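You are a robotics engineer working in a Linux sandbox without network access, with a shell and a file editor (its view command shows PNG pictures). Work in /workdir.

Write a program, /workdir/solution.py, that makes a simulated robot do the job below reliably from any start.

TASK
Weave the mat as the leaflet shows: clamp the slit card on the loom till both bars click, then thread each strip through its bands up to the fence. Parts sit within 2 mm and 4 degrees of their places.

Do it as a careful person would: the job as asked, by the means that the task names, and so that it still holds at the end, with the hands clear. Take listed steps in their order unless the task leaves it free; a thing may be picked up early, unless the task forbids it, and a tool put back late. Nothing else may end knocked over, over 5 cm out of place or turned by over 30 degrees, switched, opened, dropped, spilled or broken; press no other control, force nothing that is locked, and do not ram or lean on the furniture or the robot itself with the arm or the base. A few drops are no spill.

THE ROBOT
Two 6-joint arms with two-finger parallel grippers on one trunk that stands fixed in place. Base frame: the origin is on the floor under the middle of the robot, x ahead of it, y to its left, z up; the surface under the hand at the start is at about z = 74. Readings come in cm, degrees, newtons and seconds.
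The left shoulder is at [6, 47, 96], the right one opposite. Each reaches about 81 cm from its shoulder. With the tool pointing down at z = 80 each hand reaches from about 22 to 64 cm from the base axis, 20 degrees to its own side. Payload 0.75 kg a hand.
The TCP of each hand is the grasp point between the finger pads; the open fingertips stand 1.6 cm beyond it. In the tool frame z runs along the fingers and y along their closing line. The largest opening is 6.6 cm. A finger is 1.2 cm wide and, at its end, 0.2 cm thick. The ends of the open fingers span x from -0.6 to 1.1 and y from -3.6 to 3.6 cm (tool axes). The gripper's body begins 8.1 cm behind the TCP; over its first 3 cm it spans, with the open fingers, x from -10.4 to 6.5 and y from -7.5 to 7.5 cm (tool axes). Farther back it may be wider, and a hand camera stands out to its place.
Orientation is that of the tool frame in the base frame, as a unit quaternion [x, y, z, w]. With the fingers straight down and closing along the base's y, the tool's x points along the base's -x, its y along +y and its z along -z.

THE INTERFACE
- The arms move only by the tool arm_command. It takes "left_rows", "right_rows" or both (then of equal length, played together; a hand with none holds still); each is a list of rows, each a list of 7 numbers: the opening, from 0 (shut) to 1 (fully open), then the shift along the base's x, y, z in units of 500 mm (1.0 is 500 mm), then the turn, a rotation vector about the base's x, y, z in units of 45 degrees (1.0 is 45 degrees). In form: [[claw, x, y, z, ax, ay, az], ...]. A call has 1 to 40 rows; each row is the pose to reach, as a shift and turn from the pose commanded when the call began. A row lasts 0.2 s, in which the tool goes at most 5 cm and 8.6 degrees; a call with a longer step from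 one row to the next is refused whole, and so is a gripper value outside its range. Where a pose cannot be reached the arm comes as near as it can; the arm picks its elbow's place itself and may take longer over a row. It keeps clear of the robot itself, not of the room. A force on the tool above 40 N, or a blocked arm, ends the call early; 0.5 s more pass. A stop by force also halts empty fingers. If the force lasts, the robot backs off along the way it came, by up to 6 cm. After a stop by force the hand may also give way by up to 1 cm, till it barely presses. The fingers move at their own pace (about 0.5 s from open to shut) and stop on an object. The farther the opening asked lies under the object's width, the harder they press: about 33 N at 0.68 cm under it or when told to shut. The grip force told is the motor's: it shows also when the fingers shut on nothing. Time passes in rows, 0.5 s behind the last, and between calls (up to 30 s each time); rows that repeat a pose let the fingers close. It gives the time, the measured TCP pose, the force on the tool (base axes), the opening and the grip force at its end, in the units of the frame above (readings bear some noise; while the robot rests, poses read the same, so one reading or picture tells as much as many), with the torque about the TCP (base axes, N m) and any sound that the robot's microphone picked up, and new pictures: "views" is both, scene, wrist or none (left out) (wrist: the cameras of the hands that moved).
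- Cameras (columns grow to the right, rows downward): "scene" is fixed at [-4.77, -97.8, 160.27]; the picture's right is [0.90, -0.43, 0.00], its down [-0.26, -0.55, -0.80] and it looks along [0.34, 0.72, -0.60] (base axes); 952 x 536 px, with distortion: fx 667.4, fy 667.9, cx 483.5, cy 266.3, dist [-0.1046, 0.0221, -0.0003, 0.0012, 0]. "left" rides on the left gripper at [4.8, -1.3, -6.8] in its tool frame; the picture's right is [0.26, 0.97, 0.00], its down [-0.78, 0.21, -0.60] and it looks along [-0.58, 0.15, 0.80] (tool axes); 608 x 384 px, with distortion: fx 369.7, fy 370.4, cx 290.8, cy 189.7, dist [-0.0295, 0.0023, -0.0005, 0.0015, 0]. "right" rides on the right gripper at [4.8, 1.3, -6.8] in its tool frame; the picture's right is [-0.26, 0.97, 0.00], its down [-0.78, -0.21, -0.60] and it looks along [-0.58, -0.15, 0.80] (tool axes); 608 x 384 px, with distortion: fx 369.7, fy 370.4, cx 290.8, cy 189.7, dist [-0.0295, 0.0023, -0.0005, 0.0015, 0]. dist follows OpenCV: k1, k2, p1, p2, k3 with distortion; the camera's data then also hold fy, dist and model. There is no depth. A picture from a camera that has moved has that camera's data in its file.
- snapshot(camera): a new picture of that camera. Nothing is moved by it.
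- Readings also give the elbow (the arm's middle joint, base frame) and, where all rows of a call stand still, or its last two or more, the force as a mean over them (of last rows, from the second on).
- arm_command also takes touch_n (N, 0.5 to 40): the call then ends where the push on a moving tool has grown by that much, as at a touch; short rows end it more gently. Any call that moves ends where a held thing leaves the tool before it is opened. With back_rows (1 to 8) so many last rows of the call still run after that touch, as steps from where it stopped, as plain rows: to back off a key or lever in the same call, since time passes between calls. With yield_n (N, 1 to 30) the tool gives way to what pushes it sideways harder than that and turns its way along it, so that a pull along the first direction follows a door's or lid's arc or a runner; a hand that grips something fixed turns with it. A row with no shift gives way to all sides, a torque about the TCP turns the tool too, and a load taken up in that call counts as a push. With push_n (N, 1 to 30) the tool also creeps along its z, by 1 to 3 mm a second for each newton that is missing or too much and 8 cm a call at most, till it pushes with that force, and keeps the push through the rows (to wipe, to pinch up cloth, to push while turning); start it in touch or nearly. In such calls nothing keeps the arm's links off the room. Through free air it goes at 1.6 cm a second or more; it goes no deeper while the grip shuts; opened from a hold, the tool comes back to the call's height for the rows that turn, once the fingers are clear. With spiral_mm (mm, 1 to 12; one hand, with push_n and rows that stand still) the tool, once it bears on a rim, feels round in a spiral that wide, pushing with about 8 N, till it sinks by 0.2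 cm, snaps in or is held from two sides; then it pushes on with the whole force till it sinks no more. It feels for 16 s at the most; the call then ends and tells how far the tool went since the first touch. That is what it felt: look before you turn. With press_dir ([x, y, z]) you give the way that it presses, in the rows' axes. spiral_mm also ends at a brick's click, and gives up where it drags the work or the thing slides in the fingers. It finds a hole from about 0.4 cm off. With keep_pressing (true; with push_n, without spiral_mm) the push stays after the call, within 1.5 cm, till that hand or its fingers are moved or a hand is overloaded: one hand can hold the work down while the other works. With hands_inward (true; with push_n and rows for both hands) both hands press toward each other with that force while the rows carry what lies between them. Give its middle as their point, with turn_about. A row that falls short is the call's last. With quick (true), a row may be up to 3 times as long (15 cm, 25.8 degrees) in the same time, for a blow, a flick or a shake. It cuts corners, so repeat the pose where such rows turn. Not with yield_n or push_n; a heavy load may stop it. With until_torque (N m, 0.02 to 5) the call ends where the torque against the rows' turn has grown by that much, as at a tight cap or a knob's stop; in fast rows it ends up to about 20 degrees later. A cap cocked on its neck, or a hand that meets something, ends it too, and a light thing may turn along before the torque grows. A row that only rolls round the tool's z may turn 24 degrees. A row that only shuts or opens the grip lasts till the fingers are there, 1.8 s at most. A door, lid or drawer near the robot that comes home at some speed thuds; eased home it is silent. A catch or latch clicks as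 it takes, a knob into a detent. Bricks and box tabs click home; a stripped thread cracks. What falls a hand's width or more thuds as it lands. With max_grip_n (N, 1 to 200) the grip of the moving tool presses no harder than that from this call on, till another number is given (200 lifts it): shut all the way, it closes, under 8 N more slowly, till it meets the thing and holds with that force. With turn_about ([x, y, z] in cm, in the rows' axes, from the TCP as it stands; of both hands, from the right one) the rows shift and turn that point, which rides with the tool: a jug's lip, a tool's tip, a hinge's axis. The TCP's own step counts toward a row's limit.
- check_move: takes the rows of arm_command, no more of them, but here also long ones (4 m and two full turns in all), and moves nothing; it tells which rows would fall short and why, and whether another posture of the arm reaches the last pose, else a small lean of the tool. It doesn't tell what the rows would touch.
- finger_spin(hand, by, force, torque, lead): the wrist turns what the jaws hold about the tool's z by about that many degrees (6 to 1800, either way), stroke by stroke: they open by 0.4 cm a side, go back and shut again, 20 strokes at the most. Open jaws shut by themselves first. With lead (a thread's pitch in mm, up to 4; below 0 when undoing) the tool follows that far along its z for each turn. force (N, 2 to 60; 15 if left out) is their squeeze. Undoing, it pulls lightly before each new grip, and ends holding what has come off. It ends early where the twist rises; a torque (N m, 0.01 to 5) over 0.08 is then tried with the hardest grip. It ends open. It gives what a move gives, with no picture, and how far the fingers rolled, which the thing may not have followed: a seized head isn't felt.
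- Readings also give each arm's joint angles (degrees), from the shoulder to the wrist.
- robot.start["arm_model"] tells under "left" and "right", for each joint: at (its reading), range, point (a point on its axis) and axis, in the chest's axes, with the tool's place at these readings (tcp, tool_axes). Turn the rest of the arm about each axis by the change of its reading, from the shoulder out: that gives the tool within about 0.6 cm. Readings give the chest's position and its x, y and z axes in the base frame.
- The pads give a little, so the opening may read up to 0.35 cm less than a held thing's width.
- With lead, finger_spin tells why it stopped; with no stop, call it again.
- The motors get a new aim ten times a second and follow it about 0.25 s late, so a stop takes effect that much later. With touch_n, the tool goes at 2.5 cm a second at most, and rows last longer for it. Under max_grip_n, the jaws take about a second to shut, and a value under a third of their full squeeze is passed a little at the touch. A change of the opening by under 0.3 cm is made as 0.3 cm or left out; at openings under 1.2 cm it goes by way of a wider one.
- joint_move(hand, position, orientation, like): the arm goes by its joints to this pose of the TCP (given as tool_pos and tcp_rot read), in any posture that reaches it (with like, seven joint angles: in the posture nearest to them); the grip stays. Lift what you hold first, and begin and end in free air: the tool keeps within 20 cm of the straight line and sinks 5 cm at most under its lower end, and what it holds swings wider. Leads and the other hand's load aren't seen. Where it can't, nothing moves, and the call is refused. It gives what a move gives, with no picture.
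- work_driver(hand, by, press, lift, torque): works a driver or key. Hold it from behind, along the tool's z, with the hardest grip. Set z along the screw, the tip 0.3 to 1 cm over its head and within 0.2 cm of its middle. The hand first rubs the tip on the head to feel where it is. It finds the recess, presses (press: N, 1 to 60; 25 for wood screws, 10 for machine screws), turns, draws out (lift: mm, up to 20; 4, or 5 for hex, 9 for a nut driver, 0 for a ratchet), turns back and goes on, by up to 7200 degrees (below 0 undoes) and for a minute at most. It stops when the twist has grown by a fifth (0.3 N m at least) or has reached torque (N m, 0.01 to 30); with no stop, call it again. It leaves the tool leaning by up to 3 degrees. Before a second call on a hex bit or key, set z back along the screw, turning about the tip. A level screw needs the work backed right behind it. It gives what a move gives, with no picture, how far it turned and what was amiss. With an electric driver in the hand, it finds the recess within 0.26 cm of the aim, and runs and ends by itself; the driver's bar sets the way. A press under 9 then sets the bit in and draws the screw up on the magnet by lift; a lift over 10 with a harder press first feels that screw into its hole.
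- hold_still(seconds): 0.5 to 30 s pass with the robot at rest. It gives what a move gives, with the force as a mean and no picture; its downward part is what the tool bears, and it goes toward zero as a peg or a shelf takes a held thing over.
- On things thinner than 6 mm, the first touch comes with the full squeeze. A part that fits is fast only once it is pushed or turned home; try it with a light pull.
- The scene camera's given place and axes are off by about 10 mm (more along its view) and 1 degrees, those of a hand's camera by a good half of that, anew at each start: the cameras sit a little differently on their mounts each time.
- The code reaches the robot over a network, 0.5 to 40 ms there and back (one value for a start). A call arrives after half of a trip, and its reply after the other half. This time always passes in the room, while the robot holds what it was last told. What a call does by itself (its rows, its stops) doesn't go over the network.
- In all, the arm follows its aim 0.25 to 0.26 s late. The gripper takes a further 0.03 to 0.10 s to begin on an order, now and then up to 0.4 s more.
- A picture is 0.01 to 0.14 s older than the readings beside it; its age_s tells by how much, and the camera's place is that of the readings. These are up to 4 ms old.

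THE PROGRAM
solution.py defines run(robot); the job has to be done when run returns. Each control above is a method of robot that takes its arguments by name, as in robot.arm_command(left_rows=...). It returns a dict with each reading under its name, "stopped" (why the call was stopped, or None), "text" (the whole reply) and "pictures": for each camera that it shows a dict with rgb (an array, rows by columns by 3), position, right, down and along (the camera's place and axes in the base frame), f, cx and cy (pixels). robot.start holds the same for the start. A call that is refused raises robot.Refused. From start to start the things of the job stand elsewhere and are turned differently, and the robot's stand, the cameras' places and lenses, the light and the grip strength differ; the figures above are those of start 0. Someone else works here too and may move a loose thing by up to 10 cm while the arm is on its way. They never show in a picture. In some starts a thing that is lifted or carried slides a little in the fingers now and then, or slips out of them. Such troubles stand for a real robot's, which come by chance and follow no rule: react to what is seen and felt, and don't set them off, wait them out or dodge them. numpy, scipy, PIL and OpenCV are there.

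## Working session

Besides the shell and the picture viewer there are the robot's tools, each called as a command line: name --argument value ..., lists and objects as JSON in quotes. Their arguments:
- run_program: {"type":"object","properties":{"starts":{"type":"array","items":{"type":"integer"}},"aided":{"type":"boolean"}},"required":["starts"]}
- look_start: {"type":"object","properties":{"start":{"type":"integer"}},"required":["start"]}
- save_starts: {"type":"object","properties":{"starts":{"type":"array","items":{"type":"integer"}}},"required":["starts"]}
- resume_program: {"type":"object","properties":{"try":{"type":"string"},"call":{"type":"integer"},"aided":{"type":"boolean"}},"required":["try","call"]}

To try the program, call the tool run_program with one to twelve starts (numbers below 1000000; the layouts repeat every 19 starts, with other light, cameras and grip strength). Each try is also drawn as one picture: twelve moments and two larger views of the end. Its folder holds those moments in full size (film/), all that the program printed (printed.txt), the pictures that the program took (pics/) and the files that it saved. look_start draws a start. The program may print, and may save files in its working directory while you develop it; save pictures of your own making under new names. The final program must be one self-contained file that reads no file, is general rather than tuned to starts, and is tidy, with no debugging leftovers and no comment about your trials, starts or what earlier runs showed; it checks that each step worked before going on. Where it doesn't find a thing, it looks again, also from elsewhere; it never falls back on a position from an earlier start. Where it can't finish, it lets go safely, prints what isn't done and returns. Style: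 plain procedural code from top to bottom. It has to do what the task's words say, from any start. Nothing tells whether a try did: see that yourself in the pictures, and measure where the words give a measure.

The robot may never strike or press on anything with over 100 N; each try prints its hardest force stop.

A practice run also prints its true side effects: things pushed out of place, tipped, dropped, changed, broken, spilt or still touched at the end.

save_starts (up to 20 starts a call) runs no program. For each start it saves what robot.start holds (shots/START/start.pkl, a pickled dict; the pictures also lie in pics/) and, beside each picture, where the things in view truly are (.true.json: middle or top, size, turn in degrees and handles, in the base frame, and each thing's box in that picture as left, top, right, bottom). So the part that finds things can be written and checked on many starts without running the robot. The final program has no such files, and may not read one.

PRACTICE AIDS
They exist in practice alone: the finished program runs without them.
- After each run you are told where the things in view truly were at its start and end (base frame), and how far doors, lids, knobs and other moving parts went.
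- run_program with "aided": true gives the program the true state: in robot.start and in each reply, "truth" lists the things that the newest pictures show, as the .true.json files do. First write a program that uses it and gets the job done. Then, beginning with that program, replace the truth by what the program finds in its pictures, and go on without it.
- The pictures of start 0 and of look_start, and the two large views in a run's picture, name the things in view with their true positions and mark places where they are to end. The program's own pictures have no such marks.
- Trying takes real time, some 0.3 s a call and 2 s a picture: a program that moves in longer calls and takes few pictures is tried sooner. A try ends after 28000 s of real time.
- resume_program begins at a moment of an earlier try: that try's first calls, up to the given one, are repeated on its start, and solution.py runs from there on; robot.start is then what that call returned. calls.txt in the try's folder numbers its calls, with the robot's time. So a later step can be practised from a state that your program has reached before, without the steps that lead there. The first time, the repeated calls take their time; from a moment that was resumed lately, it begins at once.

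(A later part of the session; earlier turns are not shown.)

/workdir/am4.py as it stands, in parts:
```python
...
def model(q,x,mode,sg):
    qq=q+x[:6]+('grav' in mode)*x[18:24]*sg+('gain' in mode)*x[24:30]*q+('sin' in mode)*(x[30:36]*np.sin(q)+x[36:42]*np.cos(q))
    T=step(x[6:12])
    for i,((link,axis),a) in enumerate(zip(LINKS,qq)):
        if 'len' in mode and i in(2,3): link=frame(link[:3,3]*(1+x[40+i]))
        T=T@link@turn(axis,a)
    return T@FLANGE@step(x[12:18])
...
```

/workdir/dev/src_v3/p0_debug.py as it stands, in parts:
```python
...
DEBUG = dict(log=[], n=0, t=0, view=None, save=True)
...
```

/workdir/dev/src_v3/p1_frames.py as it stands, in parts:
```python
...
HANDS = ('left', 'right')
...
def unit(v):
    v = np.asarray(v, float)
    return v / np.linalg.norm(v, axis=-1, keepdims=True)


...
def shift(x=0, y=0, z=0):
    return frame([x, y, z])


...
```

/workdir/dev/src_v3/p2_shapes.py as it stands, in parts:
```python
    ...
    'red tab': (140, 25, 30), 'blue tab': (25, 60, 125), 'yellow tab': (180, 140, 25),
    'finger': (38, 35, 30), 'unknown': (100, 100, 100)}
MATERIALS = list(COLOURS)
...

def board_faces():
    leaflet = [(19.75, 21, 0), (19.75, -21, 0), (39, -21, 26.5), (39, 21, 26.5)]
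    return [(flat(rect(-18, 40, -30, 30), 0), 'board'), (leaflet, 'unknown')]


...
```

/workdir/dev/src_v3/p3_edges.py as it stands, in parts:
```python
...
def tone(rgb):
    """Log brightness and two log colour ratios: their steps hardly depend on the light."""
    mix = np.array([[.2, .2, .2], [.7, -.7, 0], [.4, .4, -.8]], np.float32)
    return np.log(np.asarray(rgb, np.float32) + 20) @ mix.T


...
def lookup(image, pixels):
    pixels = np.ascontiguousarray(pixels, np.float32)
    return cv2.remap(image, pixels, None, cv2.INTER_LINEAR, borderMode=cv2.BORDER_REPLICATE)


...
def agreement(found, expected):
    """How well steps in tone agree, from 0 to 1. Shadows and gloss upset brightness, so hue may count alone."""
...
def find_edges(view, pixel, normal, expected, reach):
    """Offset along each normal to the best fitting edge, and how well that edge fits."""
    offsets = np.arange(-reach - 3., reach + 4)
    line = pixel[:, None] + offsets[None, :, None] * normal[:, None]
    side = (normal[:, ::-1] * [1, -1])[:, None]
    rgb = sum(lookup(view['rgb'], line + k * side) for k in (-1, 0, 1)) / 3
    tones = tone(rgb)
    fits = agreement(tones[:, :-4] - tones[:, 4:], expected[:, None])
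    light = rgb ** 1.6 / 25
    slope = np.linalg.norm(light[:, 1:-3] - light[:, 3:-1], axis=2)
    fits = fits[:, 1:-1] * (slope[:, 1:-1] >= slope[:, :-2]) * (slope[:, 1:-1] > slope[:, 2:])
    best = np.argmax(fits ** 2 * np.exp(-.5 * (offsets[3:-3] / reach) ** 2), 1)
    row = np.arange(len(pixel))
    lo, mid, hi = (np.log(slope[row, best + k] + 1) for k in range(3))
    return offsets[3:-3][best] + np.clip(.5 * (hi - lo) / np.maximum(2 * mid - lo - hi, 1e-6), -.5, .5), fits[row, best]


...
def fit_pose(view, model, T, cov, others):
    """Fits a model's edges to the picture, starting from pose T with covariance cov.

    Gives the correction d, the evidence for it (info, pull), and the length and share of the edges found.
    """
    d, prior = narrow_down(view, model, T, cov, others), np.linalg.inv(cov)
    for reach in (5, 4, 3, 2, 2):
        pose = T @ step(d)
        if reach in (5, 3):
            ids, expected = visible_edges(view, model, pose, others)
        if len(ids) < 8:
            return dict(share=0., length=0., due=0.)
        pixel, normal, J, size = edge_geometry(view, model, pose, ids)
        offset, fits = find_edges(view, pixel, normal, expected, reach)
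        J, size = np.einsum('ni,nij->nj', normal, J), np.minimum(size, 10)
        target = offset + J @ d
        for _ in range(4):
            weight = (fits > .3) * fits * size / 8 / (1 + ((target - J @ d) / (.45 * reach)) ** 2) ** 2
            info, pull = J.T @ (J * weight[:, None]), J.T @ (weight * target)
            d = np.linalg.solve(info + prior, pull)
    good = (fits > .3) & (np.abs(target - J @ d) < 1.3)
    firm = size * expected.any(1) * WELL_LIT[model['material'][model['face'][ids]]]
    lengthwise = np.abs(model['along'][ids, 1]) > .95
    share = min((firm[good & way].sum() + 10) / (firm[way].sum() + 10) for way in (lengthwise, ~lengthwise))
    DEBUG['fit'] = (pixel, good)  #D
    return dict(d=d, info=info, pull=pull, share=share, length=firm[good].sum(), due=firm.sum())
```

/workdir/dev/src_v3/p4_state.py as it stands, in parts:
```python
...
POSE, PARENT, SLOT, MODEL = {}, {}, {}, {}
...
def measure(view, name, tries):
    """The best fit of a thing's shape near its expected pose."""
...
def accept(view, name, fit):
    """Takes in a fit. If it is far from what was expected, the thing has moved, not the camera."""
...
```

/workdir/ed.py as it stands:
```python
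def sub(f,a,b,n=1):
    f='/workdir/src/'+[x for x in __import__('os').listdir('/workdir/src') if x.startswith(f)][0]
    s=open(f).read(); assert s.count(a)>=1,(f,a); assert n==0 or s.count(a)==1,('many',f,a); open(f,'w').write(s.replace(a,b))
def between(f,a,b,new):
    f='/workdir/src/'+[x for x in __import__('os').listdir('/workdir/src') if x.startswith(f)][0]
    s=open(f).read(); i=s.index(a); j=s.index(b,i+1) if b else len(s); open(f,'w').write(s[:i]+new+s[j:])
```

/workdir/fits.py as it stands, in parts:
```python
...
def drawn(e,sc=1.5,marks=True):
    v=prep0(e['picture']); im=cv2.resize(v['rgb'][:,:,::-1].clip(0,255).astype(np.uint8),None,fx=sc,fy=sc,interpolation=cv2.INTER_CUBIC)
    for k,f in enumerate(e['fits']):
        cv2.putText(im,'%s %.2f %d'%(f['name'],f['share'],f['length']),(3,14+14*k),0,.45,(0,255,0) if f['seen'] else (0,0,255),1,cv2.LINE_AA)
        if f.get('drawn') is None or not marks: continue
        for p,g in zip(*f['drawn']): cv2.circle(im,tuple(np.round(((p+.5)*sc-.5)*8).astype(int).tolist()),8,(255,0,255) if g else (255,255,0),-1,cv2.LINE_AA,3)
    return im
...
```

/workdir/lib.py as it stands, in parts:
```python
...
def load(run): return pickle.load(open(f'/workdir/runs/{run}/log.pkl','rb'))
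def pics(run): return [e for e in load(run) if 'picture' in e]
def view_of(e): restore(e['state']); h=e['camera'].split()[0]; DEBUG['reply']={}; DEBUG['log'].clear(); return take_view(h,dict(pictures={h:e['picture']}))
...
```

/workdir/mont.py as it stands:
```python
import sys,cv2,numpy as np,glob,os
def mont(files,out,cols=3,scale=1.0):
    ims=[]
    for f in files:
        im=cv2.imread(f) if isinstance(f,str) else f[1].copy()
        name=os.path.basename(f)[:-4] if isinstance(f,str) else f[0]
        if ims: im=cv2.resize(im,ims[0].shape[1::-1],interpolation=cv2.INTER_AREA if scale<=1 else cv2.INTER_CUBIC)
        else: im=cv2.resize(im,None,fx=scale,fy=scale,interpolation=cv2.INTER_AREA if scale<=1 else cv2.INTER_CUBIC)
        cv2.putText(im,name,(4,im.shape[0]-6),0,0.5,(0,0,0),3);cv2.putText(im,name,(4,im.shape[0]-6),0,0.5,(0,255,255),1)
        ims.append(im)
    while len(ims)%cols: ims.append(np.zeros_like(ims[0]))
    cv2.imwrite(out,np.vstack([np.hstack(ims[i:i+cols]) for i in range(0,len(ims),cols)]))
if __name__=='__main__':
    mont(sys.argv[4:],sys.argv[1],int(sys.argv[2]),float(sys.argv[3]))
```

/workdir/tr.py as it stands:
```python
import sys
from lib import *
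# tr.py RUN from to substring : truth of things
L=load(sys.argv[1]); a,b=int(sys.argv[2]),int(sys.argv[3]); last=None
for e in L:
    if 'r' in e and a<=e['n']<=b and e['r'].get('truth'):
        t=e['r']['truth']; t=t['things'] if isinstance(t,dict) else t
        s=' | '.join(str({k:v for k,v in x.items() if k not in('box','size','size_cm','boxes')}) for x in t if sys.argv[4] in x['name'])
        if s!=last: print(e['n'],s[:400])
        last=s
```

```bash
cd /workdir; export OPENBLAS_NUM_THREADS=1; python3 - <<'E'
from ed import *
sub('p2',"""    'finger': (38, 35, 30),""","""    'leaflet': (215, 210, 200), 'finger': (38, 35, 30),""")
sub('p2',"""def board_faces():
""",'''def board_faces():
    """The board is drawn a little low, so that it never hides what lies on it or hangs over its edge."""
''')
sub('p2',"""30), 0), 'board'), (leaflet, 'unknown')]""","""30), -1.5), 'board'), (leaflet, 'leaflet')]""")
sub('p3',"""    fits = agreement(tones[:, :-4] - tones[:, 4:], expected[:, None])
""","""    steps = tones[:, :-4] - tones[:, 4:]
    fits = np.maximum(agreement(steps, expected[:, None]), .6 * agreement(steps, np.zeros(3)))
""")
sub('p3',"""    good = (fits > .3) & (np.abs(target - J @ d) < 1.3)
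""","""    good = (fits > .3) & (np.abs(target - J @ d) < np.maximum(1.3, .06 * np.linalg.norm(J[:, :3], axis=1)))
""")
sub('p3',"""    return dict(d=d, info""","""    inside = lookup(view['rgb'], (pixel - 4 * normal)[None])[0]
    colour = np.average(inside, 0, 1e-6 + (model['face'][ids] == 0))
    return dict(d=d, colour=colour, info""")
E
cat > t3.py <<'E'
import lib
from lib import *
rng=np.random.default_rng(1); out=[]
for run in sys.argv[2:]:
    for i,e in enumerate(pics(run)):
        if i<9 or not e['fits'] or i%2: continue
        v=view_of(e); done=set()
        for f in e['fits']:
            n=f['name']
            if f['due']<100 or n not in MODEL or n in done or n in HANDS: continue
            done.add(n)
            T=POSE[n]; d=rng.uniform(1.,4)*rng.choice([-1,1]); POSE[n]=T@(shift(0,d) if rng.random()<.6 else shift(*unit(rng.normal(size=2))*d)); m=measure(v,n,2); POSE[n]=T
            out.append((run,i,n,1,m['share'],m['length'],m['due'],d,m.get('colour'),PARENT[n]))
            m=measure(v,n,2); out.append((run,i,n,0,m['share'],m['length'],m['due'],f['share'],m.get('colour'),PARENT[n]))
pickle.dump(out,open('dev/t3_%s.pkl'%sys.argv[1],'wb'))
E
cat > t3b.py <<'E'
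import pickle,numpy as np
np.set_printoptions(precision=2,suppress=True,linewidth=200)
out=sum([pickle.load(open('dev/t3_%s.pkl'%k,'rb')) for k in 'ab'],[])
for k in('loom','card','bar','red','blue','yellow'):
    for dec in(0,1):
        s=np.array([o[4] for o in out if o[2].startswith(k) and o[3]==dec and o[6]>100]); print(k,dec,len(s),np.percentile(s,[0,2,5,10,25,50,75,90,95,98,100]))
    c=np.array([o[8] for o in out if o[2].startswith(k) and o[3]==0 and o[4]>.8 and o[5]>200]); ch=np.c_[c[:,0]-c[:,1],(c[:,0]+c[:,1])/2-c[:,2]]
    print('   hue',np.percentile(np.degrees(np.arctan2(ch[:,1],ch[:,0])),[0,2,10,50,90,98,100]))
print([(o[0][9:],o[1],o[2],round(o[4],2),int(o[6])) for o in out if o[3]==0 and o[4]<.65])
E
(python3 t3.py a 011_start8 011_start4 & python3 t3.py b 011_start7 011_start17; wait); python3 t3b.py
```

```text
loom 0 184 [0.12 0.41 0.52 0.61 0.71 0.81 0.91 0.95 0.96 1.   1.  ]
loom 1 178 [0.01 0.02 0.03 0.04 0.08 0.17 0.31 0.43 0.54 0.74 0.92]
   hue [52.03 53.76 59.39 63.96 68.83 74.95 79.69]
card 0 176 [0.54 0.63 0.71 0.75 0.86 0.94 0.97 0.99 1.   1.   1.  ]
card 1 173 [0.01 0.02 0.03 0.05 0.1  0.26 0.42 0.6  0.68 0.79 0.97]
   hue [-170.97 -158.59 -137.93   62.47   93.84  156.23  177.08]
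bar 0 160 [0.09 0.49 0.71 0.81 0.91 0.97 1.   1.   1.   1.   1.  ]
bar 1 146 [0.03 0.05 0.06 0.07 0.11 0.18 0.27 0.38 0.51 0.96 1.  ]
   hue [45.59 48.19 51.33 53.02 54.8  55.58 56.19]
red 0 120 [0.61 0.71 0.75 0.83 0.89 0.93 0.97 1.   1.   1.   1.  ]
red 1 109 [0.02 0.06 0.08 0.12 0.16 0.25 0.38 0.57 0.79 0.9  1.  ]
   hue [24.19 24.23 24.41 27.57 28.13 28.35 29.  ]
blue 0 82 [0.53 0.65 0.76 0.79 0.87 0.93 0.97 1.   1.   1.   1.  ]
blue 1 71 [0.02 0.04 0.07 0.1  0.14 0.25 0.47 0.6  0.66 0.79 0.97]
   hue [-123.9  -123.52 -122.02 -116.99 -114.65 -113.67 -113.28]
yellow 0 39 [0.54 0.57 0.7  0.73 0.79 0.9  0.98 1.   1.   1.   1.  ]
yellow 1 37 [0.04 0.06 0.08 0.11 0.13 0.25 0.41 0.62 0.83 1.   1.  ]
   hue [74.69 75.21 76.66 80.65 85.02 88.67 89.12]
[('8', 22, 'loom', np.float64(0.44), 1192), ('8', 22, 'card', np.float64(0.64), 2264), ('8', 24, 'loom', np.float64(0.5), 1031), ('8', 32, 'loom', np.float64(0.55), 1175), ('8', 72, 'loom', np.float64(0.63), 502), ('8', 80, 'loom', np.float64(0.52), 924), ('8', 92, 'loom', np.float64(0.62), 921), ('8', 104, 'blue 1', np.float64(0.57), 556), ('8', 138, 'yellow 2', np.float64(0.59), 583), ('8', 140, 'loom', np.float64(0.5), 873), ('8', 144, 'loom', np.float64(0.57), 591), ('8', 144, 'red 1', np.float64(0.55), 49), ('8', 144, 'red 2', np.float64(0.53), 56), ('8', 144, 'yellow 1', np.float64(0.6), 52), ('4', 22, 'loom', np.float64(0.56), 1176), ('4', 50, 'loom', np.float64(0.63), 824), ('4', 66, 'loom', np.float64(0.35), 154), ('4', 70, 'loom', np.float64(0.12), 810), ('4', 84, 'loom', np.float64(0.55), 362), ('4', 112, 'loom', np.float64(0.63), 1880), ('4', 118, 'loom', np.float64(0.49), 761), ('4', 134, 'loom', np.float64(0.45), 216), ('4', 136, 'card', np.float64(0.55), 647), ('4', 138, 'loom', np.float64(0.32), 438), ('7', 14,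 'loom', np.float64(0.15), 146), ('7', 24, 'loom', np.float64(0.54), 1150), ('7', 48, 'card', np.float64(0.57), 955), ('7', 54, 'loom', np.float64(0.64), 210), ('7', 54, 'card', np.float64(0.54), 1027), ('7', 64, 'red 1', np.float64(0.61), 372), ('7', 76, 'loom', np.float64(0.64), 881), ('7', 86, 'loom', np.float64(0.61), 1187), ('7', 86, 'bar 1', np.float64(0.09), 215), ('7', 114, 'yellow 1', np.float64(0.54), 438), ('7', 120, 'blue 2', np.float64(0.53), 158), ('7', 122, 'blue 2', 0.0, 0), ('7', 132, 'loom', np.float64(0.52), 1272), ('17', 34, 'bar 1', np.float64(0.12), 317), ('17', 36, 'bar 1', np.float64(0.14), 329), ('17', 48, 'loom', np.float64(0.64), 553), ('17', 60, 'card', np.float64(0.61), 1992), ('17', 94, 'loom', np.float64(0.61), 834), ('17', 96, 'loom', np.float64(0.6), 754), ('17', 104, 'bar 2', np.float64(0.6), 414), ('17', 164, 'bar 1', np.float64(0.47), 365)]
```

```bash
cd /workdir; export OPENBLAS_NUM_THREADS=1; cat > refit.py <<'E'
# refit.py "[(run,picindex,name),...]" cols scale : fit anew with present code and draw
import lib
from lib import *
from fits import drawn
ims=[]
for run,i,n in eval(sys.argv[1]):
    e=pics(run)[i]; v=view_of(e); m=measure(v,n,2)
    ims.append(('%s %d'%(run,i),drawn(dict(e,fits=[dict(m,name=n,seen=True)]),float(sys.argv[3]))))
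mont(ims,'my/a.png',int(sys.argv[2]),1)
E
python3 refit.py "[('011_start'+a,b,c) for a,b,c in [('8',80,'loom'),('8',138,'yellow 2'),('7',48,'card'),('7',64,'red 1'),('7',86,'bar 1'),('17',34,'bar 1'),('17',164,'bar 1'),('17',104,'bar 2'),('7',132,'loom')]]" 3 1.05
```

```text
(no output)
```

View /workdir/my/a.png

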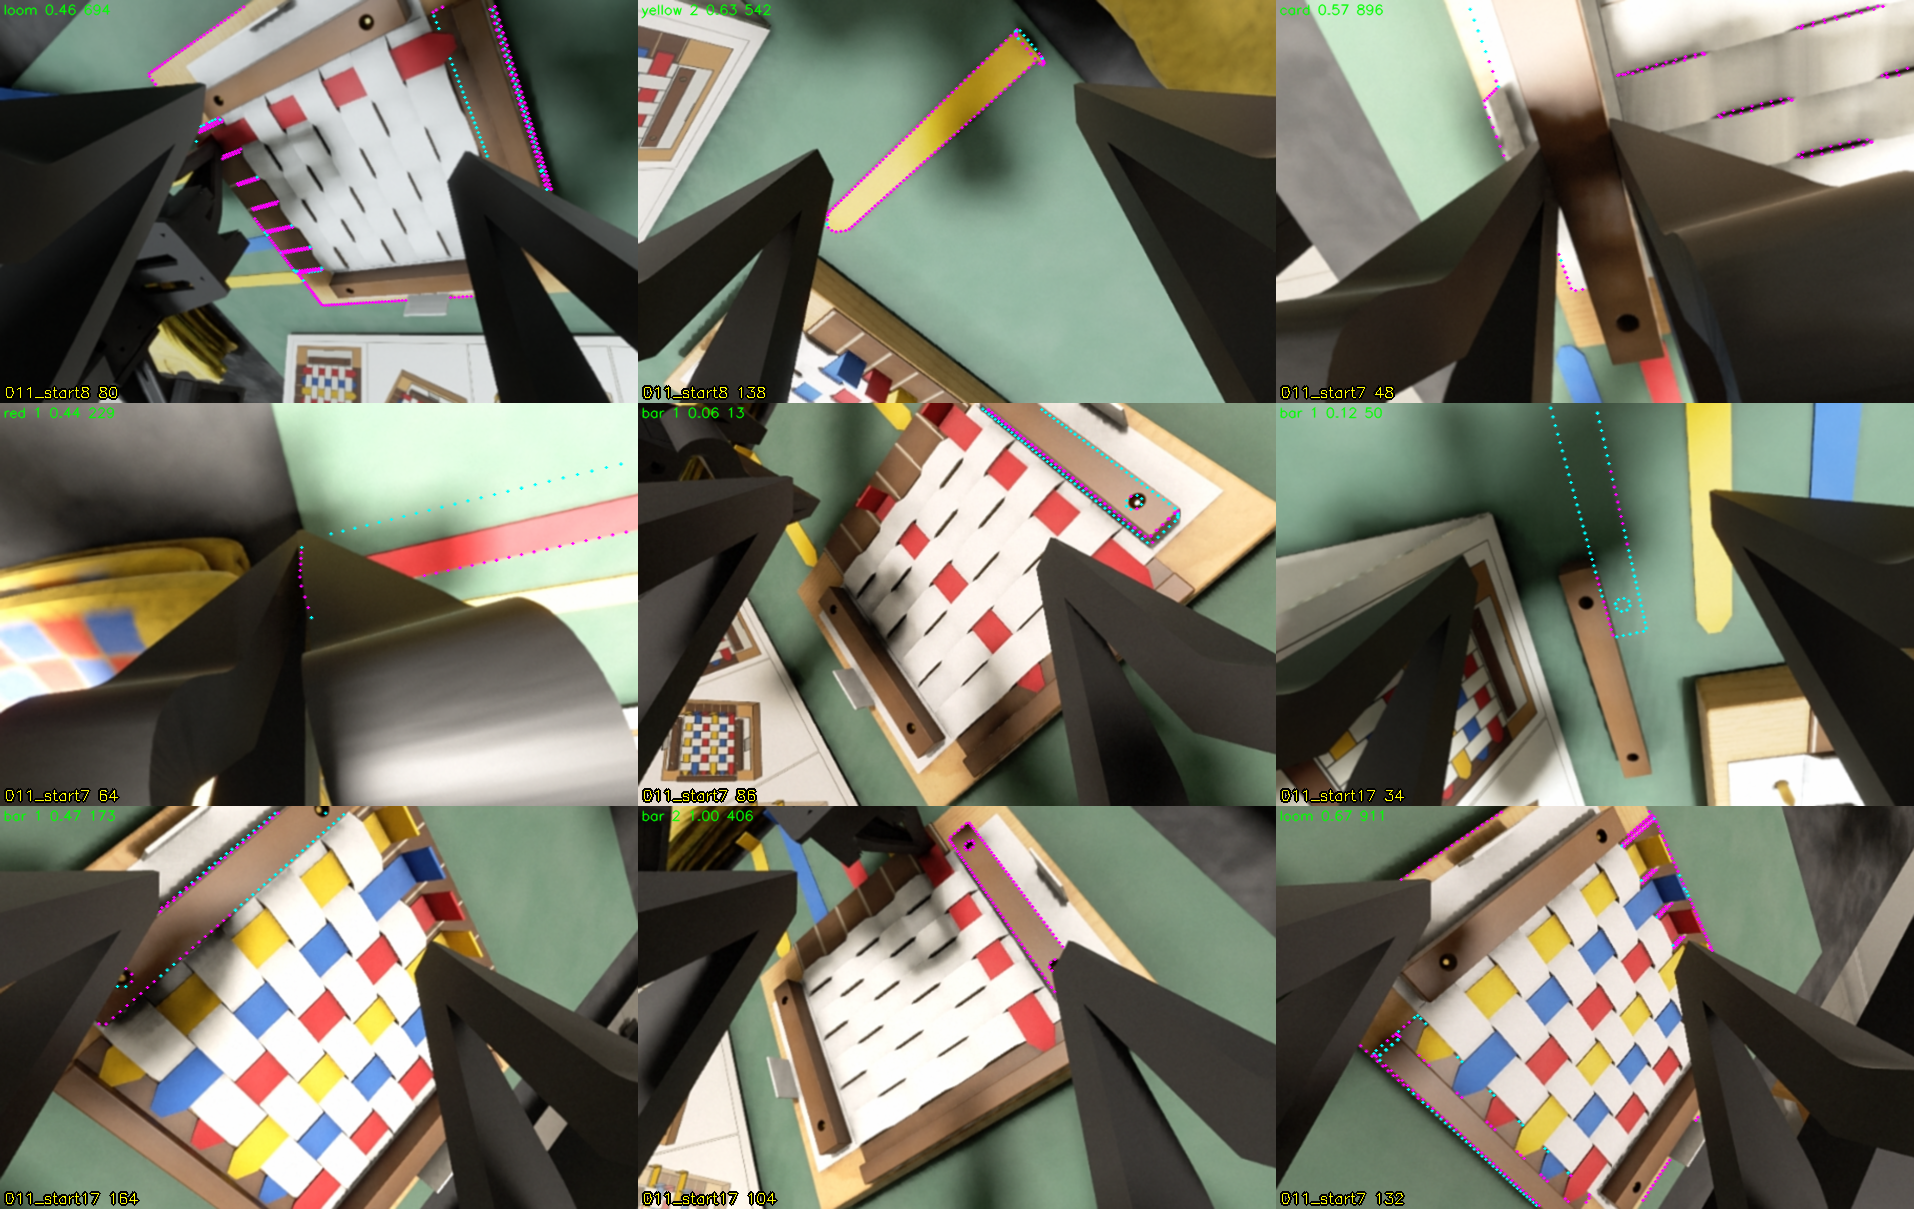

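```bash
cd /workdir; export OPENBLAS_NUM_THREADS=1; python3 - <<'E'
from ed import *
between('p3',"    lengthwise = ","    DEBUG['fit']","""    sides = np.trunc(model['along'][ids, 1] / .95)
    share = min((firm[good & (sides == side)].sum() + 12) / (firm[sides == side].sum() + 12) for side in (-1, 0, 1))
""")
E
sed -i "s/        v=view_of(e); done=set()/        v=view_of(e); done=set(); lib.say=lambda *a:0/; s/m.get('colour'),PARENT\[n\]))$/m.get('colour'),PARENT[n]))/" t3.py
python3 - <<'E'
s=open('/workdir/t3.py').read()
s=s.replace("pickle.dump","            if m['share']>.5 and m['length']>80: accept(v,n,m)\npickle.dump")
open('/workdir/t3.py','w').write(s)
E
(python3 t3.py a 011_start8 011_start4 & python3 t3.py b 011_start7 011_start17; wait); sed -i 's/round(o\[4\],2)/round(float(o[4]),2)/; s/o\[4\]<.65/o[4]<.55/' t3b.py; echo "print([(o[0][9:],o[1],o[2],round(float(o[4]),2),int(o[6]),round(float(o[7]),1)) for o in out if o[3]==1 and o[4]>.6 and o[5]>80])" >> t3b.py; python3 t3b.py | grep -v hue
```

```text
loom 0 183 [0.12 0.33 0.46 0.56 0.7  0.79 0.87 0.94 0.96 1.   1.  ]
loom 1 179 [0.01 0.03 0.04 0.04 0.08 0.16 0.29 0.42 0.54 0.79 0.94]
card 0 176 [0.37 0.47 0.61 0.72 0.84 0.94 0.97 0.99 1.   1.   1.  ]
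card 1 173 [0.01 0.02 0.03 0.04 0.09 0.19 0.36 0.47 0.56 0.67 0.79]
bar 0 160 [0.06 0.14 0.73 0.81 0.91 0.96 1.   1.   1.   1.   1.  ]
bar 1 146 [0.04 0.05 0.07 0.08 0.12 0.19 0.29 0.44 0.54 0.96 1.  ]
red 0 122 [0.05 0.56 0.67 0.76 0.86 0.92 0.97 1.   1.   1.   1.  ]
red 1 105 [0.03 0.05 0.09 0.11 0.15 0.23 0.37 0.6  0.74 0.86 1.  ]
blue 0 85 [0.42 0.52 0.72 0.77 0.84 0.92 0.96 1.   1.   1.   1.  ]
blue 1 73 [0.04 0.06 0.06 0.08 0.16 0.23 0.44 0.56 0.68 0.86 1.  ]
yellow 0 40 [0.4  0.46 0.49 0.59 0.74 0.86 0.97 1.   1.   1.   1.  ]
yellow 1 38 [0.04 0.06 0.08 0.12 0.15 0.23 0.33 0.56 0.79 0.92 1.  ]
[('8', 22, 'loom', 0.45, 1192), ('8', 24, 'loom', 0.5, 1031), ('8', 94, 'loom', 0.53, 1492), ('8', 122, 'red 1', 0.0, 0), ('8', 140, 'loom', 0.32, 883), ('8', 150, 'bar 2', 0.11, 239), ('4', 40, 'card', 0.46, 1952), ('4', 42, 'card', 0.45, 2063), ('4', 50, 'loom', 0.55, 824), ('4', 66, 'loom', 0.36, 154), ('4', 70, 'loom', 0.12, 810), ('4', 80, 'card', 0.4, 2181), ('4', 118, 'loom', 0.5, 761), ('4', 134, 'loom', 0.12, 267), ('4', 136, 'card', 0.55, 640), ('4', 138, 'loom', 0.33, 433), ('7', 14, 'loom', 0.16, 146), ('7', 24, 'loom', 0.54, 1146), ('7', 40, 'card', 0.37, 1821), ('7', 42, 'card', 0.48, 1824), ('7', 54, 'card', 0.54, 1027), ('7', 64, 'red 1', 0.05, 474), ('7', 68, 'red 1', 0.38, 693), ('7', 78, 'loom', 0.45, 910), ('7', 86, 'bar 1', 0.07, 211), ('7', 114, 'yellow 1', 0.4, 441), ('7', 118, 'loom', 0.48, 729), ('7', 120, 'blue 2', 0.54, 153), ('7', 132, 'loom', 0.5, 1264), ('17', 34, 'bar 1', 0.14, 309), ('17', 36, 'bar 1', 0.15, 329), ('17', 72, 'card', 0.47, 1536), ('17', 94, 'loom', 0.43, 838), ('17', 96, 'loom', 0.46, 752), ('17', 134, 'blue 1', 0.42, 153), ('17', 136, 'bar 2', 0.06, 262), ('17', 142, 'yellow 1', 0.5, 443), ('17', 156, 'blue 1', 0.5, 112), ('17',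 160, 'yellow 2', 0.48, 254), ('17', 164, 'bar 1', 0.45, 373)]
[('8', 20, 'card', 0.61, 518, 3.3), ('8', 24, 'loom', 0.65, 1023, -1.6), ('8', 36, 'loom', 0.89, 1961, 3.0), ('8', 42, 'loom', 0.75, 1536, 1.8), ('8', 44, 'loom', 0.62, 1278, 2.9), ('8', 48, 'card', 0.79, 1433, 1.2), ('8', 120, 'blue 1', 1.0, 199, -1.5), ('8', 122, 'blue 1', 0.92, 153, -1.5), ('8', 122, 'blue 2', 0.63, 413, 3.3), ('8', 136, 'bar 1', 0.84, 98, 1.6), ('8', 136, 'red 1', 0.8, 395, -3.6), ('8', 142, 'yellow 2', 1.0, 561, -1.6), ('4', 48, 'bar 1', 0.85, 213, -1.3), ('4', 62, 'loom', 0.94, 1425, -1.0), ('4', 70, 'card', 0.7, 164, -1.4), ('7', 20, 'card', 0.61, 960, 3.4), ('7', 44, 'loom', 0.8, 497, -1.0), ('7', 48, 'card', 0.67, 735, 1.2), ('7', 52, 'bar 1', 0.82, 88, 3.3), ('7', 84, 'red 2', 0.64, 380, 1.3), ('7', 98, 'red 2', 0.76, 341, -2.3), ('7', 108, 'blue 1', 0.78, 145, 3.3), ('7', 118, 'bar 2', 1.0, 122, 1.8), ('7', 128, 'red 2', 0.79, 181, -2.2), ('7', 132, 'red 1', 0.87, 210, 2.1), ('17', 28, 'loom', 0.78, 1149, 1.8), ('17', 40, 'card', 0.7, 752, 3.5), ('17', 44, 'bar 1', 1.0, 189, 1.5), ('17', 52, 'card', 0.66, 1743, -3.8), ('17', 54, 'loom', 0.89, 1686, 1.2), ('17', 58, 'card', 0.63, 1686, 3.3), ('17', 66, 'bar 1', 1.0, 386, -1.7), ('17', 74, 'bar 1', 0.95, 164, -3.6), ('17', 82, 'bar 1', 0.86, 363, -2.8), ('17', 102, 'red 1', 1.0, 140, -2.9), ('17', 114, 'red 1', 0.91, 191, -3.4), ('17', 160, 'blue 2', 0.74, 179, -3.9), ('17', 160, 'yellow 1', 0.9, 179, -2.4), ('17', 164, 'yellow 1', 0.77, 306, 3.4)]
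```

```bash
cd /workdir; export OPENBLAS_NUM_THREADS=1; python3 refit.py "[('011_start'+a,b,c) for a,b,c in [('4',40,'card'),('7',40,'card'),('7',68,'red 1'),('7',114,'yellow 1'),('17',142,'yellow 1'),('17',136,'bar 2')]]" 2 1.5
```

```text
(no output)
```

View /workdir/my/a.png

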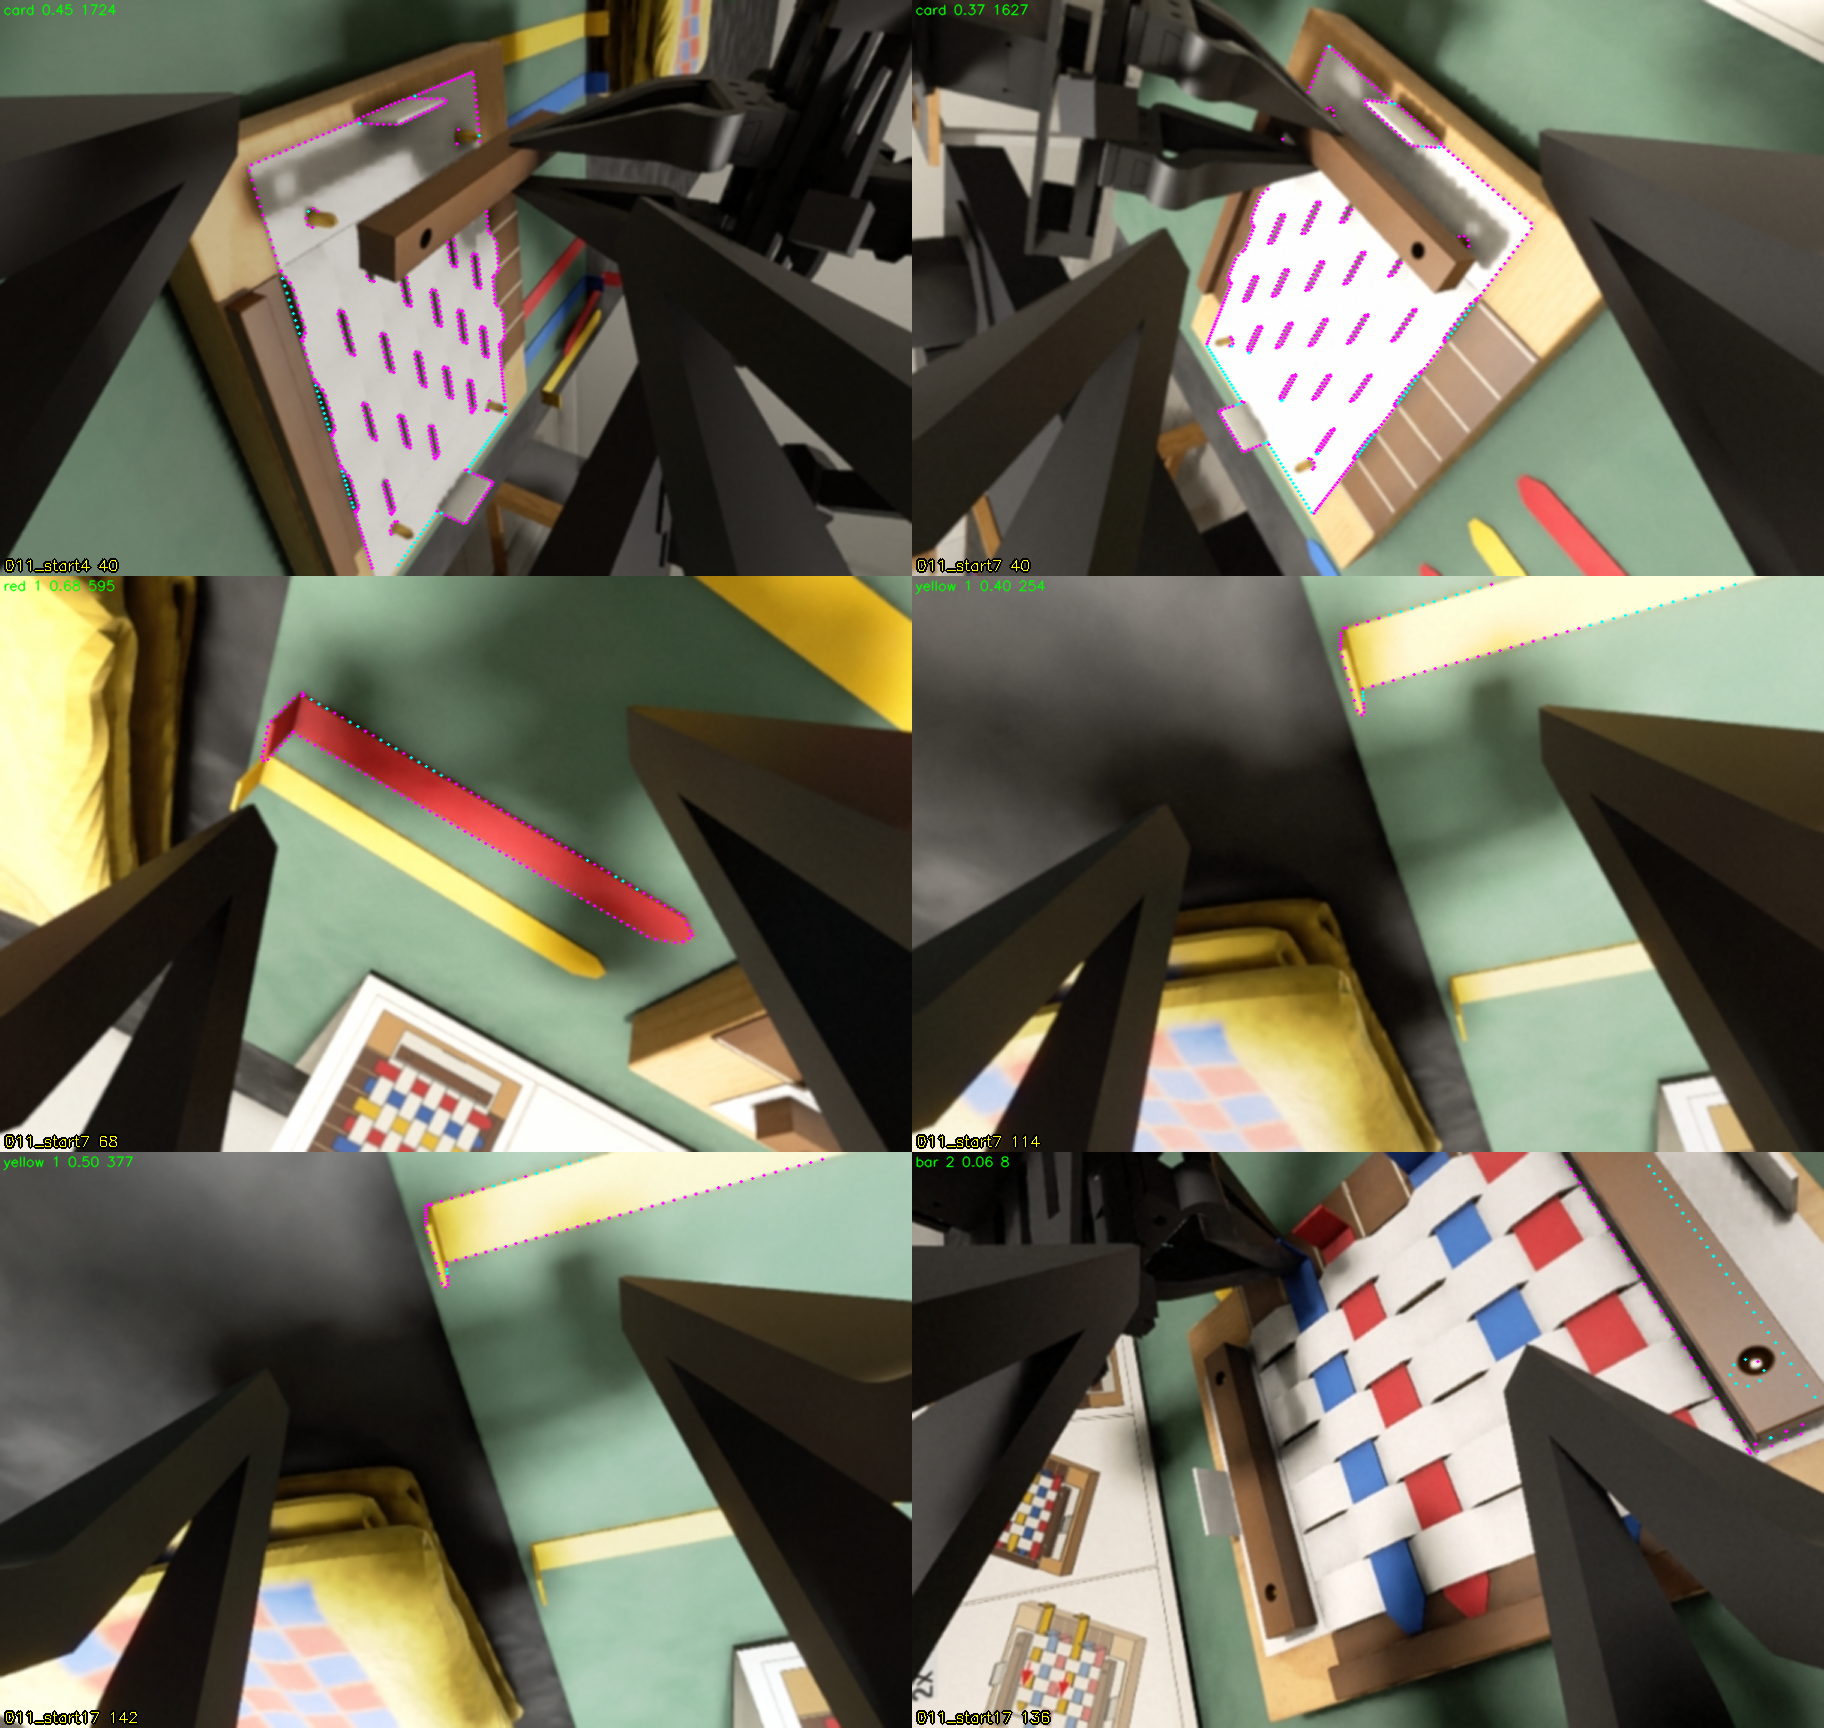

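```bash
cd /workdir; export OPENBLAS_NUM_THREADS=1; cat > t11.py <<'E'
import lib
from lib import *
e=pics('011_start7')[114]; v=view_of(e)
f0=lib.find_edges
def fe(view,pixel,normal,expected,reach):
    o,f=f0(view,pixel,normal,expected,reach); L.append((pixel,normal,expected,o,f)); return o,f
L=[]; lib.find_edges=fe
m=measure(v,'yellow 1',1)
p,n,x,o,f=L[-1]
for i in range(0,len(p),4): print(p[i],x[i],'%.2f %.2f'%(o[i],f[i]),m['drawn'][1][i], lookup(v['rgb'],(p[i]+np.arange(-4,5,2)[:,None]*n[i])[None])[0].astype(int).tolist())
E
python3 t11.py
```

```text
[306.72  72.93] [0.17 0.39 0.91] -0.16 0.80 True [[240, 221, 113], [237, 220, 120], [192, 189, 123], [149, 163, 130], [144, 165, 139]]
[334.3  65.2] [0.17 0.39 0.91] -0.11 0.36 True [[253, 245, 207], [249, 242, 203], [217, 220, 181], [181, 197, 165], [176, 198, 168]]
[362.56  57.28] [0.17 0.39 0.91] -0.03 0.44 True [[254, 243, 196], [250, 241, 189], [212, 214, 167], [169, 184, 149], [160, 180, 150]]
[391.54  49.16] [0.17 0.39 0.91] -0.06 0.64 True [[251, 234, 150], [245, 230, 146], [199, 194, 130], [148, 157, 119], [140, 154, 125]]
[421.26  40.83] [0.17 0.39 0.91] -0.02 0.46 True [[254, 243, 193], [253, 243, 191], [217, 219, 172], [179, 195, 158], [173, 194, 161]]
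[451.74  32.29] [0.17 0.39 0.91] 0.07 0.30 False [[254, 253, 216], [253, 252, 215], [230, 234, 198], [199, 213, 182], [195, 212, 185]]
[483.03  23.52] [0.17 0.39 0.91] 0.07 0.29 False [[253, 252, 217], [253, 253, 217], [229, 235, 200], [200, 214, 184], [194, 213, 186]]
[515.15  14.52] [0.17 0.39 0.91] 0.19 0.28 False [[254, 254, 218], [252, 253, 217], [231, 235, 201], [202, 215, 185], [197, 214, 186]]
[548.13   5.28] [0.17 0.39 0.91] 0.35 0.25 False [[254, 254, 220], [253, 253, 219], [234, 239, 204], [201, 215, 184], [193, 213, 185]]
[362.75  11.95] [0.17 0.39 0.91] -1.15 0.27 False [[254, 253, 218], [248, 243, 200], [206, 204, 157], [191, 203, 169], [190, 208, 180]]
[332.7   20.96] [0.17 0.39 0.91] -1.01 0.28 False [[254, 250, 215], [248, 242, 202], [201, 199, 155], [188, 200, 168], [186, 204, 176]]
[303.42  29.74] [0.17 0.39 0.91] -0.70 0.61 True [[247, 228, 137], [237, 220, 130], [184, 176, 111], [152, 162, 127], [151, 170, 142]]
[286.18  53.43] [-0.19  0.29  0.94] -0.21 0.68 True [[225, 195, 85], [243, 223, 120], [176, 170, 99], [114, 123, 90], [108, 124, 100]]
[294.43  82.5 ] [-0.19  0.29  0.94] 0.11 0.68 True [[220, 195, 97], [240, 222, 122], [193, 189, 116], [130, 144, 107], [120, 141, 114]]
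[285.44  37.63] [-0.19  0.29  0.94] -0.02 0.90 True [[180, 146, 40], [138, 112, 32], [124, 118, 70], [116, 129, 100], [113, 132, 107]]
[285.19  46.11] [-0.19  0.29  0.94] -0.32 0.90 True [[166, 127, 22], [154, 125, 33], [128, 121, 67], [108, 120, 92], [104, 121, 98]]
[300.62  84.68] [-0.19  0.29  0.94] -1.07 0.66 True [[237, 222, 126], [229, 207, 110], [175, 168, 105], [144, 160, 128], [137, 160, 133]]
[299.93  74.55] [-0.  0.  0.] 0.06 0.61 True [[234, 206, 93], [189, 151, 46], [189, 165, 81], [185, 179, 111], [174, 176, 118]]
```

```bash
cd /workdir; export OPENBLAS_NUM_THREADS=1; python3 - <<'E'
from ed import *
between('p3',"    sides = ","    DEBUG['fit']","""    sides, credit = np.trunc(model['along'][ids, 1] / .95), 10 + .08 * firm[good].sum()
    share = min((firm[good & (sides == side)].sum() + credit) / (firm[sides == side].sum() + credit) for side in (-1, 0, 1))
""")
sub('p3',"""[[.2, .2, .2], [.7, -.7, 0], [.4, .4, -.8]]""","""[[.25, .25, .25], [.9, -.9, 0], [.5, .5, -1]]""")
sub('p3',"np.float32) + 20)","np.float32) + 40)")
sub('p3',"fits > .3","fits > .25",0)
E
(python3 t3.py a 011_start8 011_start4 & python3 t3.py b 011_start7 011_start17; wait); sed -i 's/o\[4\]<.55/o[4]<.6/;s/o\[4\]>.6 and/o[4]>.6 and o[9]!="loom" and/' t3b.py;  python3 t3b.py | grep -v hue
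```

```text
loom 0 183 [0.12 0.33 0.46 0.56 0.7  0.79 0.87 0.94 0.96 1.   1.  ]
loom 1 179 [0.01 0.03 0.04 0.04 0.08 0.16 0.29 0.42 0.54 0.79 0.94]
card 0 176 [0.37 0.47 0.61 0.72 0.84 0.94 0.97 0.99 1.   1.   1.  ]
card 1 173 [0.01 0.02 0.03 0.04 0.09 0.19 0.36 0.47 0.56 0.67 0.79]
bar 0 160 [0.06 0.14 0.73 0.81 0.91 0.96 1.   1.   1.   1.   1.  ]
bar 1 146 [0.04 0.05 0.07 0.08 0.12 0.19 0.29 0.44 0.54 0.96 1.  ]
red 0 122 [0.05 0.56 0.67 0.76 0.86 0.92 0.97 1.   1.   1.   1.  ]
red 1 105 [0.03 0.05 0.09 0.11 0.15 0.23 0.37 0.6  0.74 0.86 1.  ]
blue 0 85 [0.42 0.52 0.72 0.77 0.84 0.92 0.96 1.   1.   1.   1.  ]
blue 1 73 [0.04 0.06 0.06 0.08 0.16 0.23 0.44 0.56 0.68 0.86 1.  ]
yellow 0 40 [0.4  0.46 0.49 0.59 0.74 0.86 0.97 1.   1.   1.   1.  ]
yellow 1 38 [0.04 0.06 0.08 0.12 0.15 0.23 0.33 0.56 0.79 0.92 1.  ]
[('8', 22, 'loom', 0.45, 1192), ('8', 24, 'loom', 0.5, 1031), ('8', 32, 'loom', 0.55, 1175), ('8', 94, 'loom', 0.53, 1492), ('8', 104, 'blue 1', 0.58, 556), ('8', 122, 'red 1', 0.0, 0), ('8', 138, 'yellow 2', 0.59, 583), ('8', 140, 'loom', 0.32, 883), ('8', 140, 'card', 0.58, 2229), ('8', 144, 'loom', 0.56, 589), ('8', 150, 'bar 2', 0.11, 239), ('4', 22, 'loom', 0.56, 1176), ('4', 40, 'card', 0.46, 1952), ('4', 42, 'card', 0.45, 2063), ('4', 50, 'loom', 0.55, 824), ('4', 66, 'loom', 0.36, 154), ('4', 70, 'loom', 0.12, 810), ('4', 80, 'card', 0.4, 2181), ('4', 84, 'loom', 0.55, 362), ('4', 118, 'loom', 0.5, 761), ('4', 134, 'loom', 0.12, 267), ('4', 136, 'card', 0.55, 640), ('4', 138, 'loom', 0.33, 433), ('7', 14, 'loom', 0.16, 146), ('7', 24, 'loom', 0.54, 1146), ('7', 40, 'card', 0.37, 1821), ('7', 42, 'card', 0.48, 1824), ('7', 54, 'card', 0.54, 1027), ('7', 64, 'red 1', 0.05, 474), ('7', 68, 'red 1', 0.38, 693), ('7', 78, 'loom', 0.45, 910), ('7', 84, 'red 1',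 0.56, 268), ('7', 86, 'bar 1', 0.07, 211), ('7', 114, 'yellow 1', 0.4, 441), ('7', 116, 'yellow 1', 0.57, 573), ('7', 118, 'loom', 0.48, 729), ('7', 120, 'blue 2', 0.54, 153), ('7', 132, 'loom', 0.5, 1264), ('17', 34, 'bar 1', 0.14, 309), ('17', 36, 'bar 1', 0.15, 329), ('17', 72, 'card', 0.47, 1536), ('17', 94, 'loom', 0.43, 838), ('17', 96, 'loom', 0.46, 752), ('17', 124, 'red 2', 0.56, 127), ('17', 134, 'blue 1', 0.42, 153), ('17', 136, 'bar 2', 0.06, 262), ('17', 142, 'yellow 1', 0.5, 443), ('17', 156, 'blue 1', 0.5, 112), ('17', 160, 'yellow 2', 0.48, 254), ('17', 164, 'bar 1', 0.45, 373)]
[('8', 20, 'card', 0.61, 518, 3.3), ('8', 24, 'loom', 0.65, 1023, -1.6), ('8', 36, 'loom', 0.89, 1961, 3.0), ('8', 42, 'loom', 0.75, 1536, 1.8), ('8', 44, 'loom', 0.62, 1278, 2.9), ('8', 122, 'blue 2', 0.63, 413, 3.3), ('8', 142, 'yellow 2', 1.0, 561, -1.6), ('4', 48, 'bar 1', 0.85, 213, -1.3), ('4', 62, 'loom', 0.94, 1425, -1.0), ('7', 20, 'card', 0.61, 960, 3.4), ('7', 44, 'loom', 0.8, 497, -1.0), ('7', 52, 'bar 1', 0.82, 88, 3.3), ('7', 84, 'red 2', 0.64, 380, 1.3), ('17', 28, 'loom', 0.78, 1149, 1.8), ('17', 44, 'bar 1', 1.0, 189, 1.5), ('17', 54, 'loom', 0.89, 1686, 1.2), ('17', 66, 'bar 1', 1.0, 386, -1.7), ('17', 74, 'bar 1', 0.95, 164, -3.6), ('17', 82, 'bar 1', 0.86, 363, -2.8), ('17', 102, 'red 1', 1.0, 140, -2.9)]Traceback (most recent call last):
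  File "<stdin>", line 7, in <module>
  File "/workdir/ed.py", line 3, in sub
    s=open(f).read(); assert s.count(a)>=1,(f,a); assert n==0 or s.count(a)==1,('many',f,a); open(f,'w').write(s.replace(a,b))
                             ^^^^^^^^^^^^^
AssertionError: ('/workdir/src/p3_edges.py', 'fits > .3')
Traceback (most recent call last):
  File "/workdir/t3.py", line 12, in <module>
    T=POSE[n]; d=rng.uniform(1.,4)*rng.choice([-1,1]); POSE[n]=T@(shift(0,d) if rng.random()<.6 else shift(*unit(rng.normal(size=2))*d)); m=measure(v,n,2); POSE[n]=T
                                                                                                                                            ~~~~~~~^^^^^^^
  File "<string>", line 404, in measure
NameError: name 'fit_pose' is not defined. Did you mean: 'rest_pose'?
Traceback (most recent call last):
  File "/workdir/t3.py", line 12, in <module>
    T=POSE[n]; d=rng.uniform(1.,4)*rng.choice([-1,1]); POSE[n]=T@(shift(0,d) if rng.random()<.6 else shift(*unit(rng.normal(size=2))*d)); m=measure(v,n,2); POSE[n]=T
                                                                                                                                            ~~~~~~~^^^^^^^
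  File "<string>", line 404, in measure
NameError: name 'fit_pose' is not defined. Did you mean: 'rest_pose'?
```

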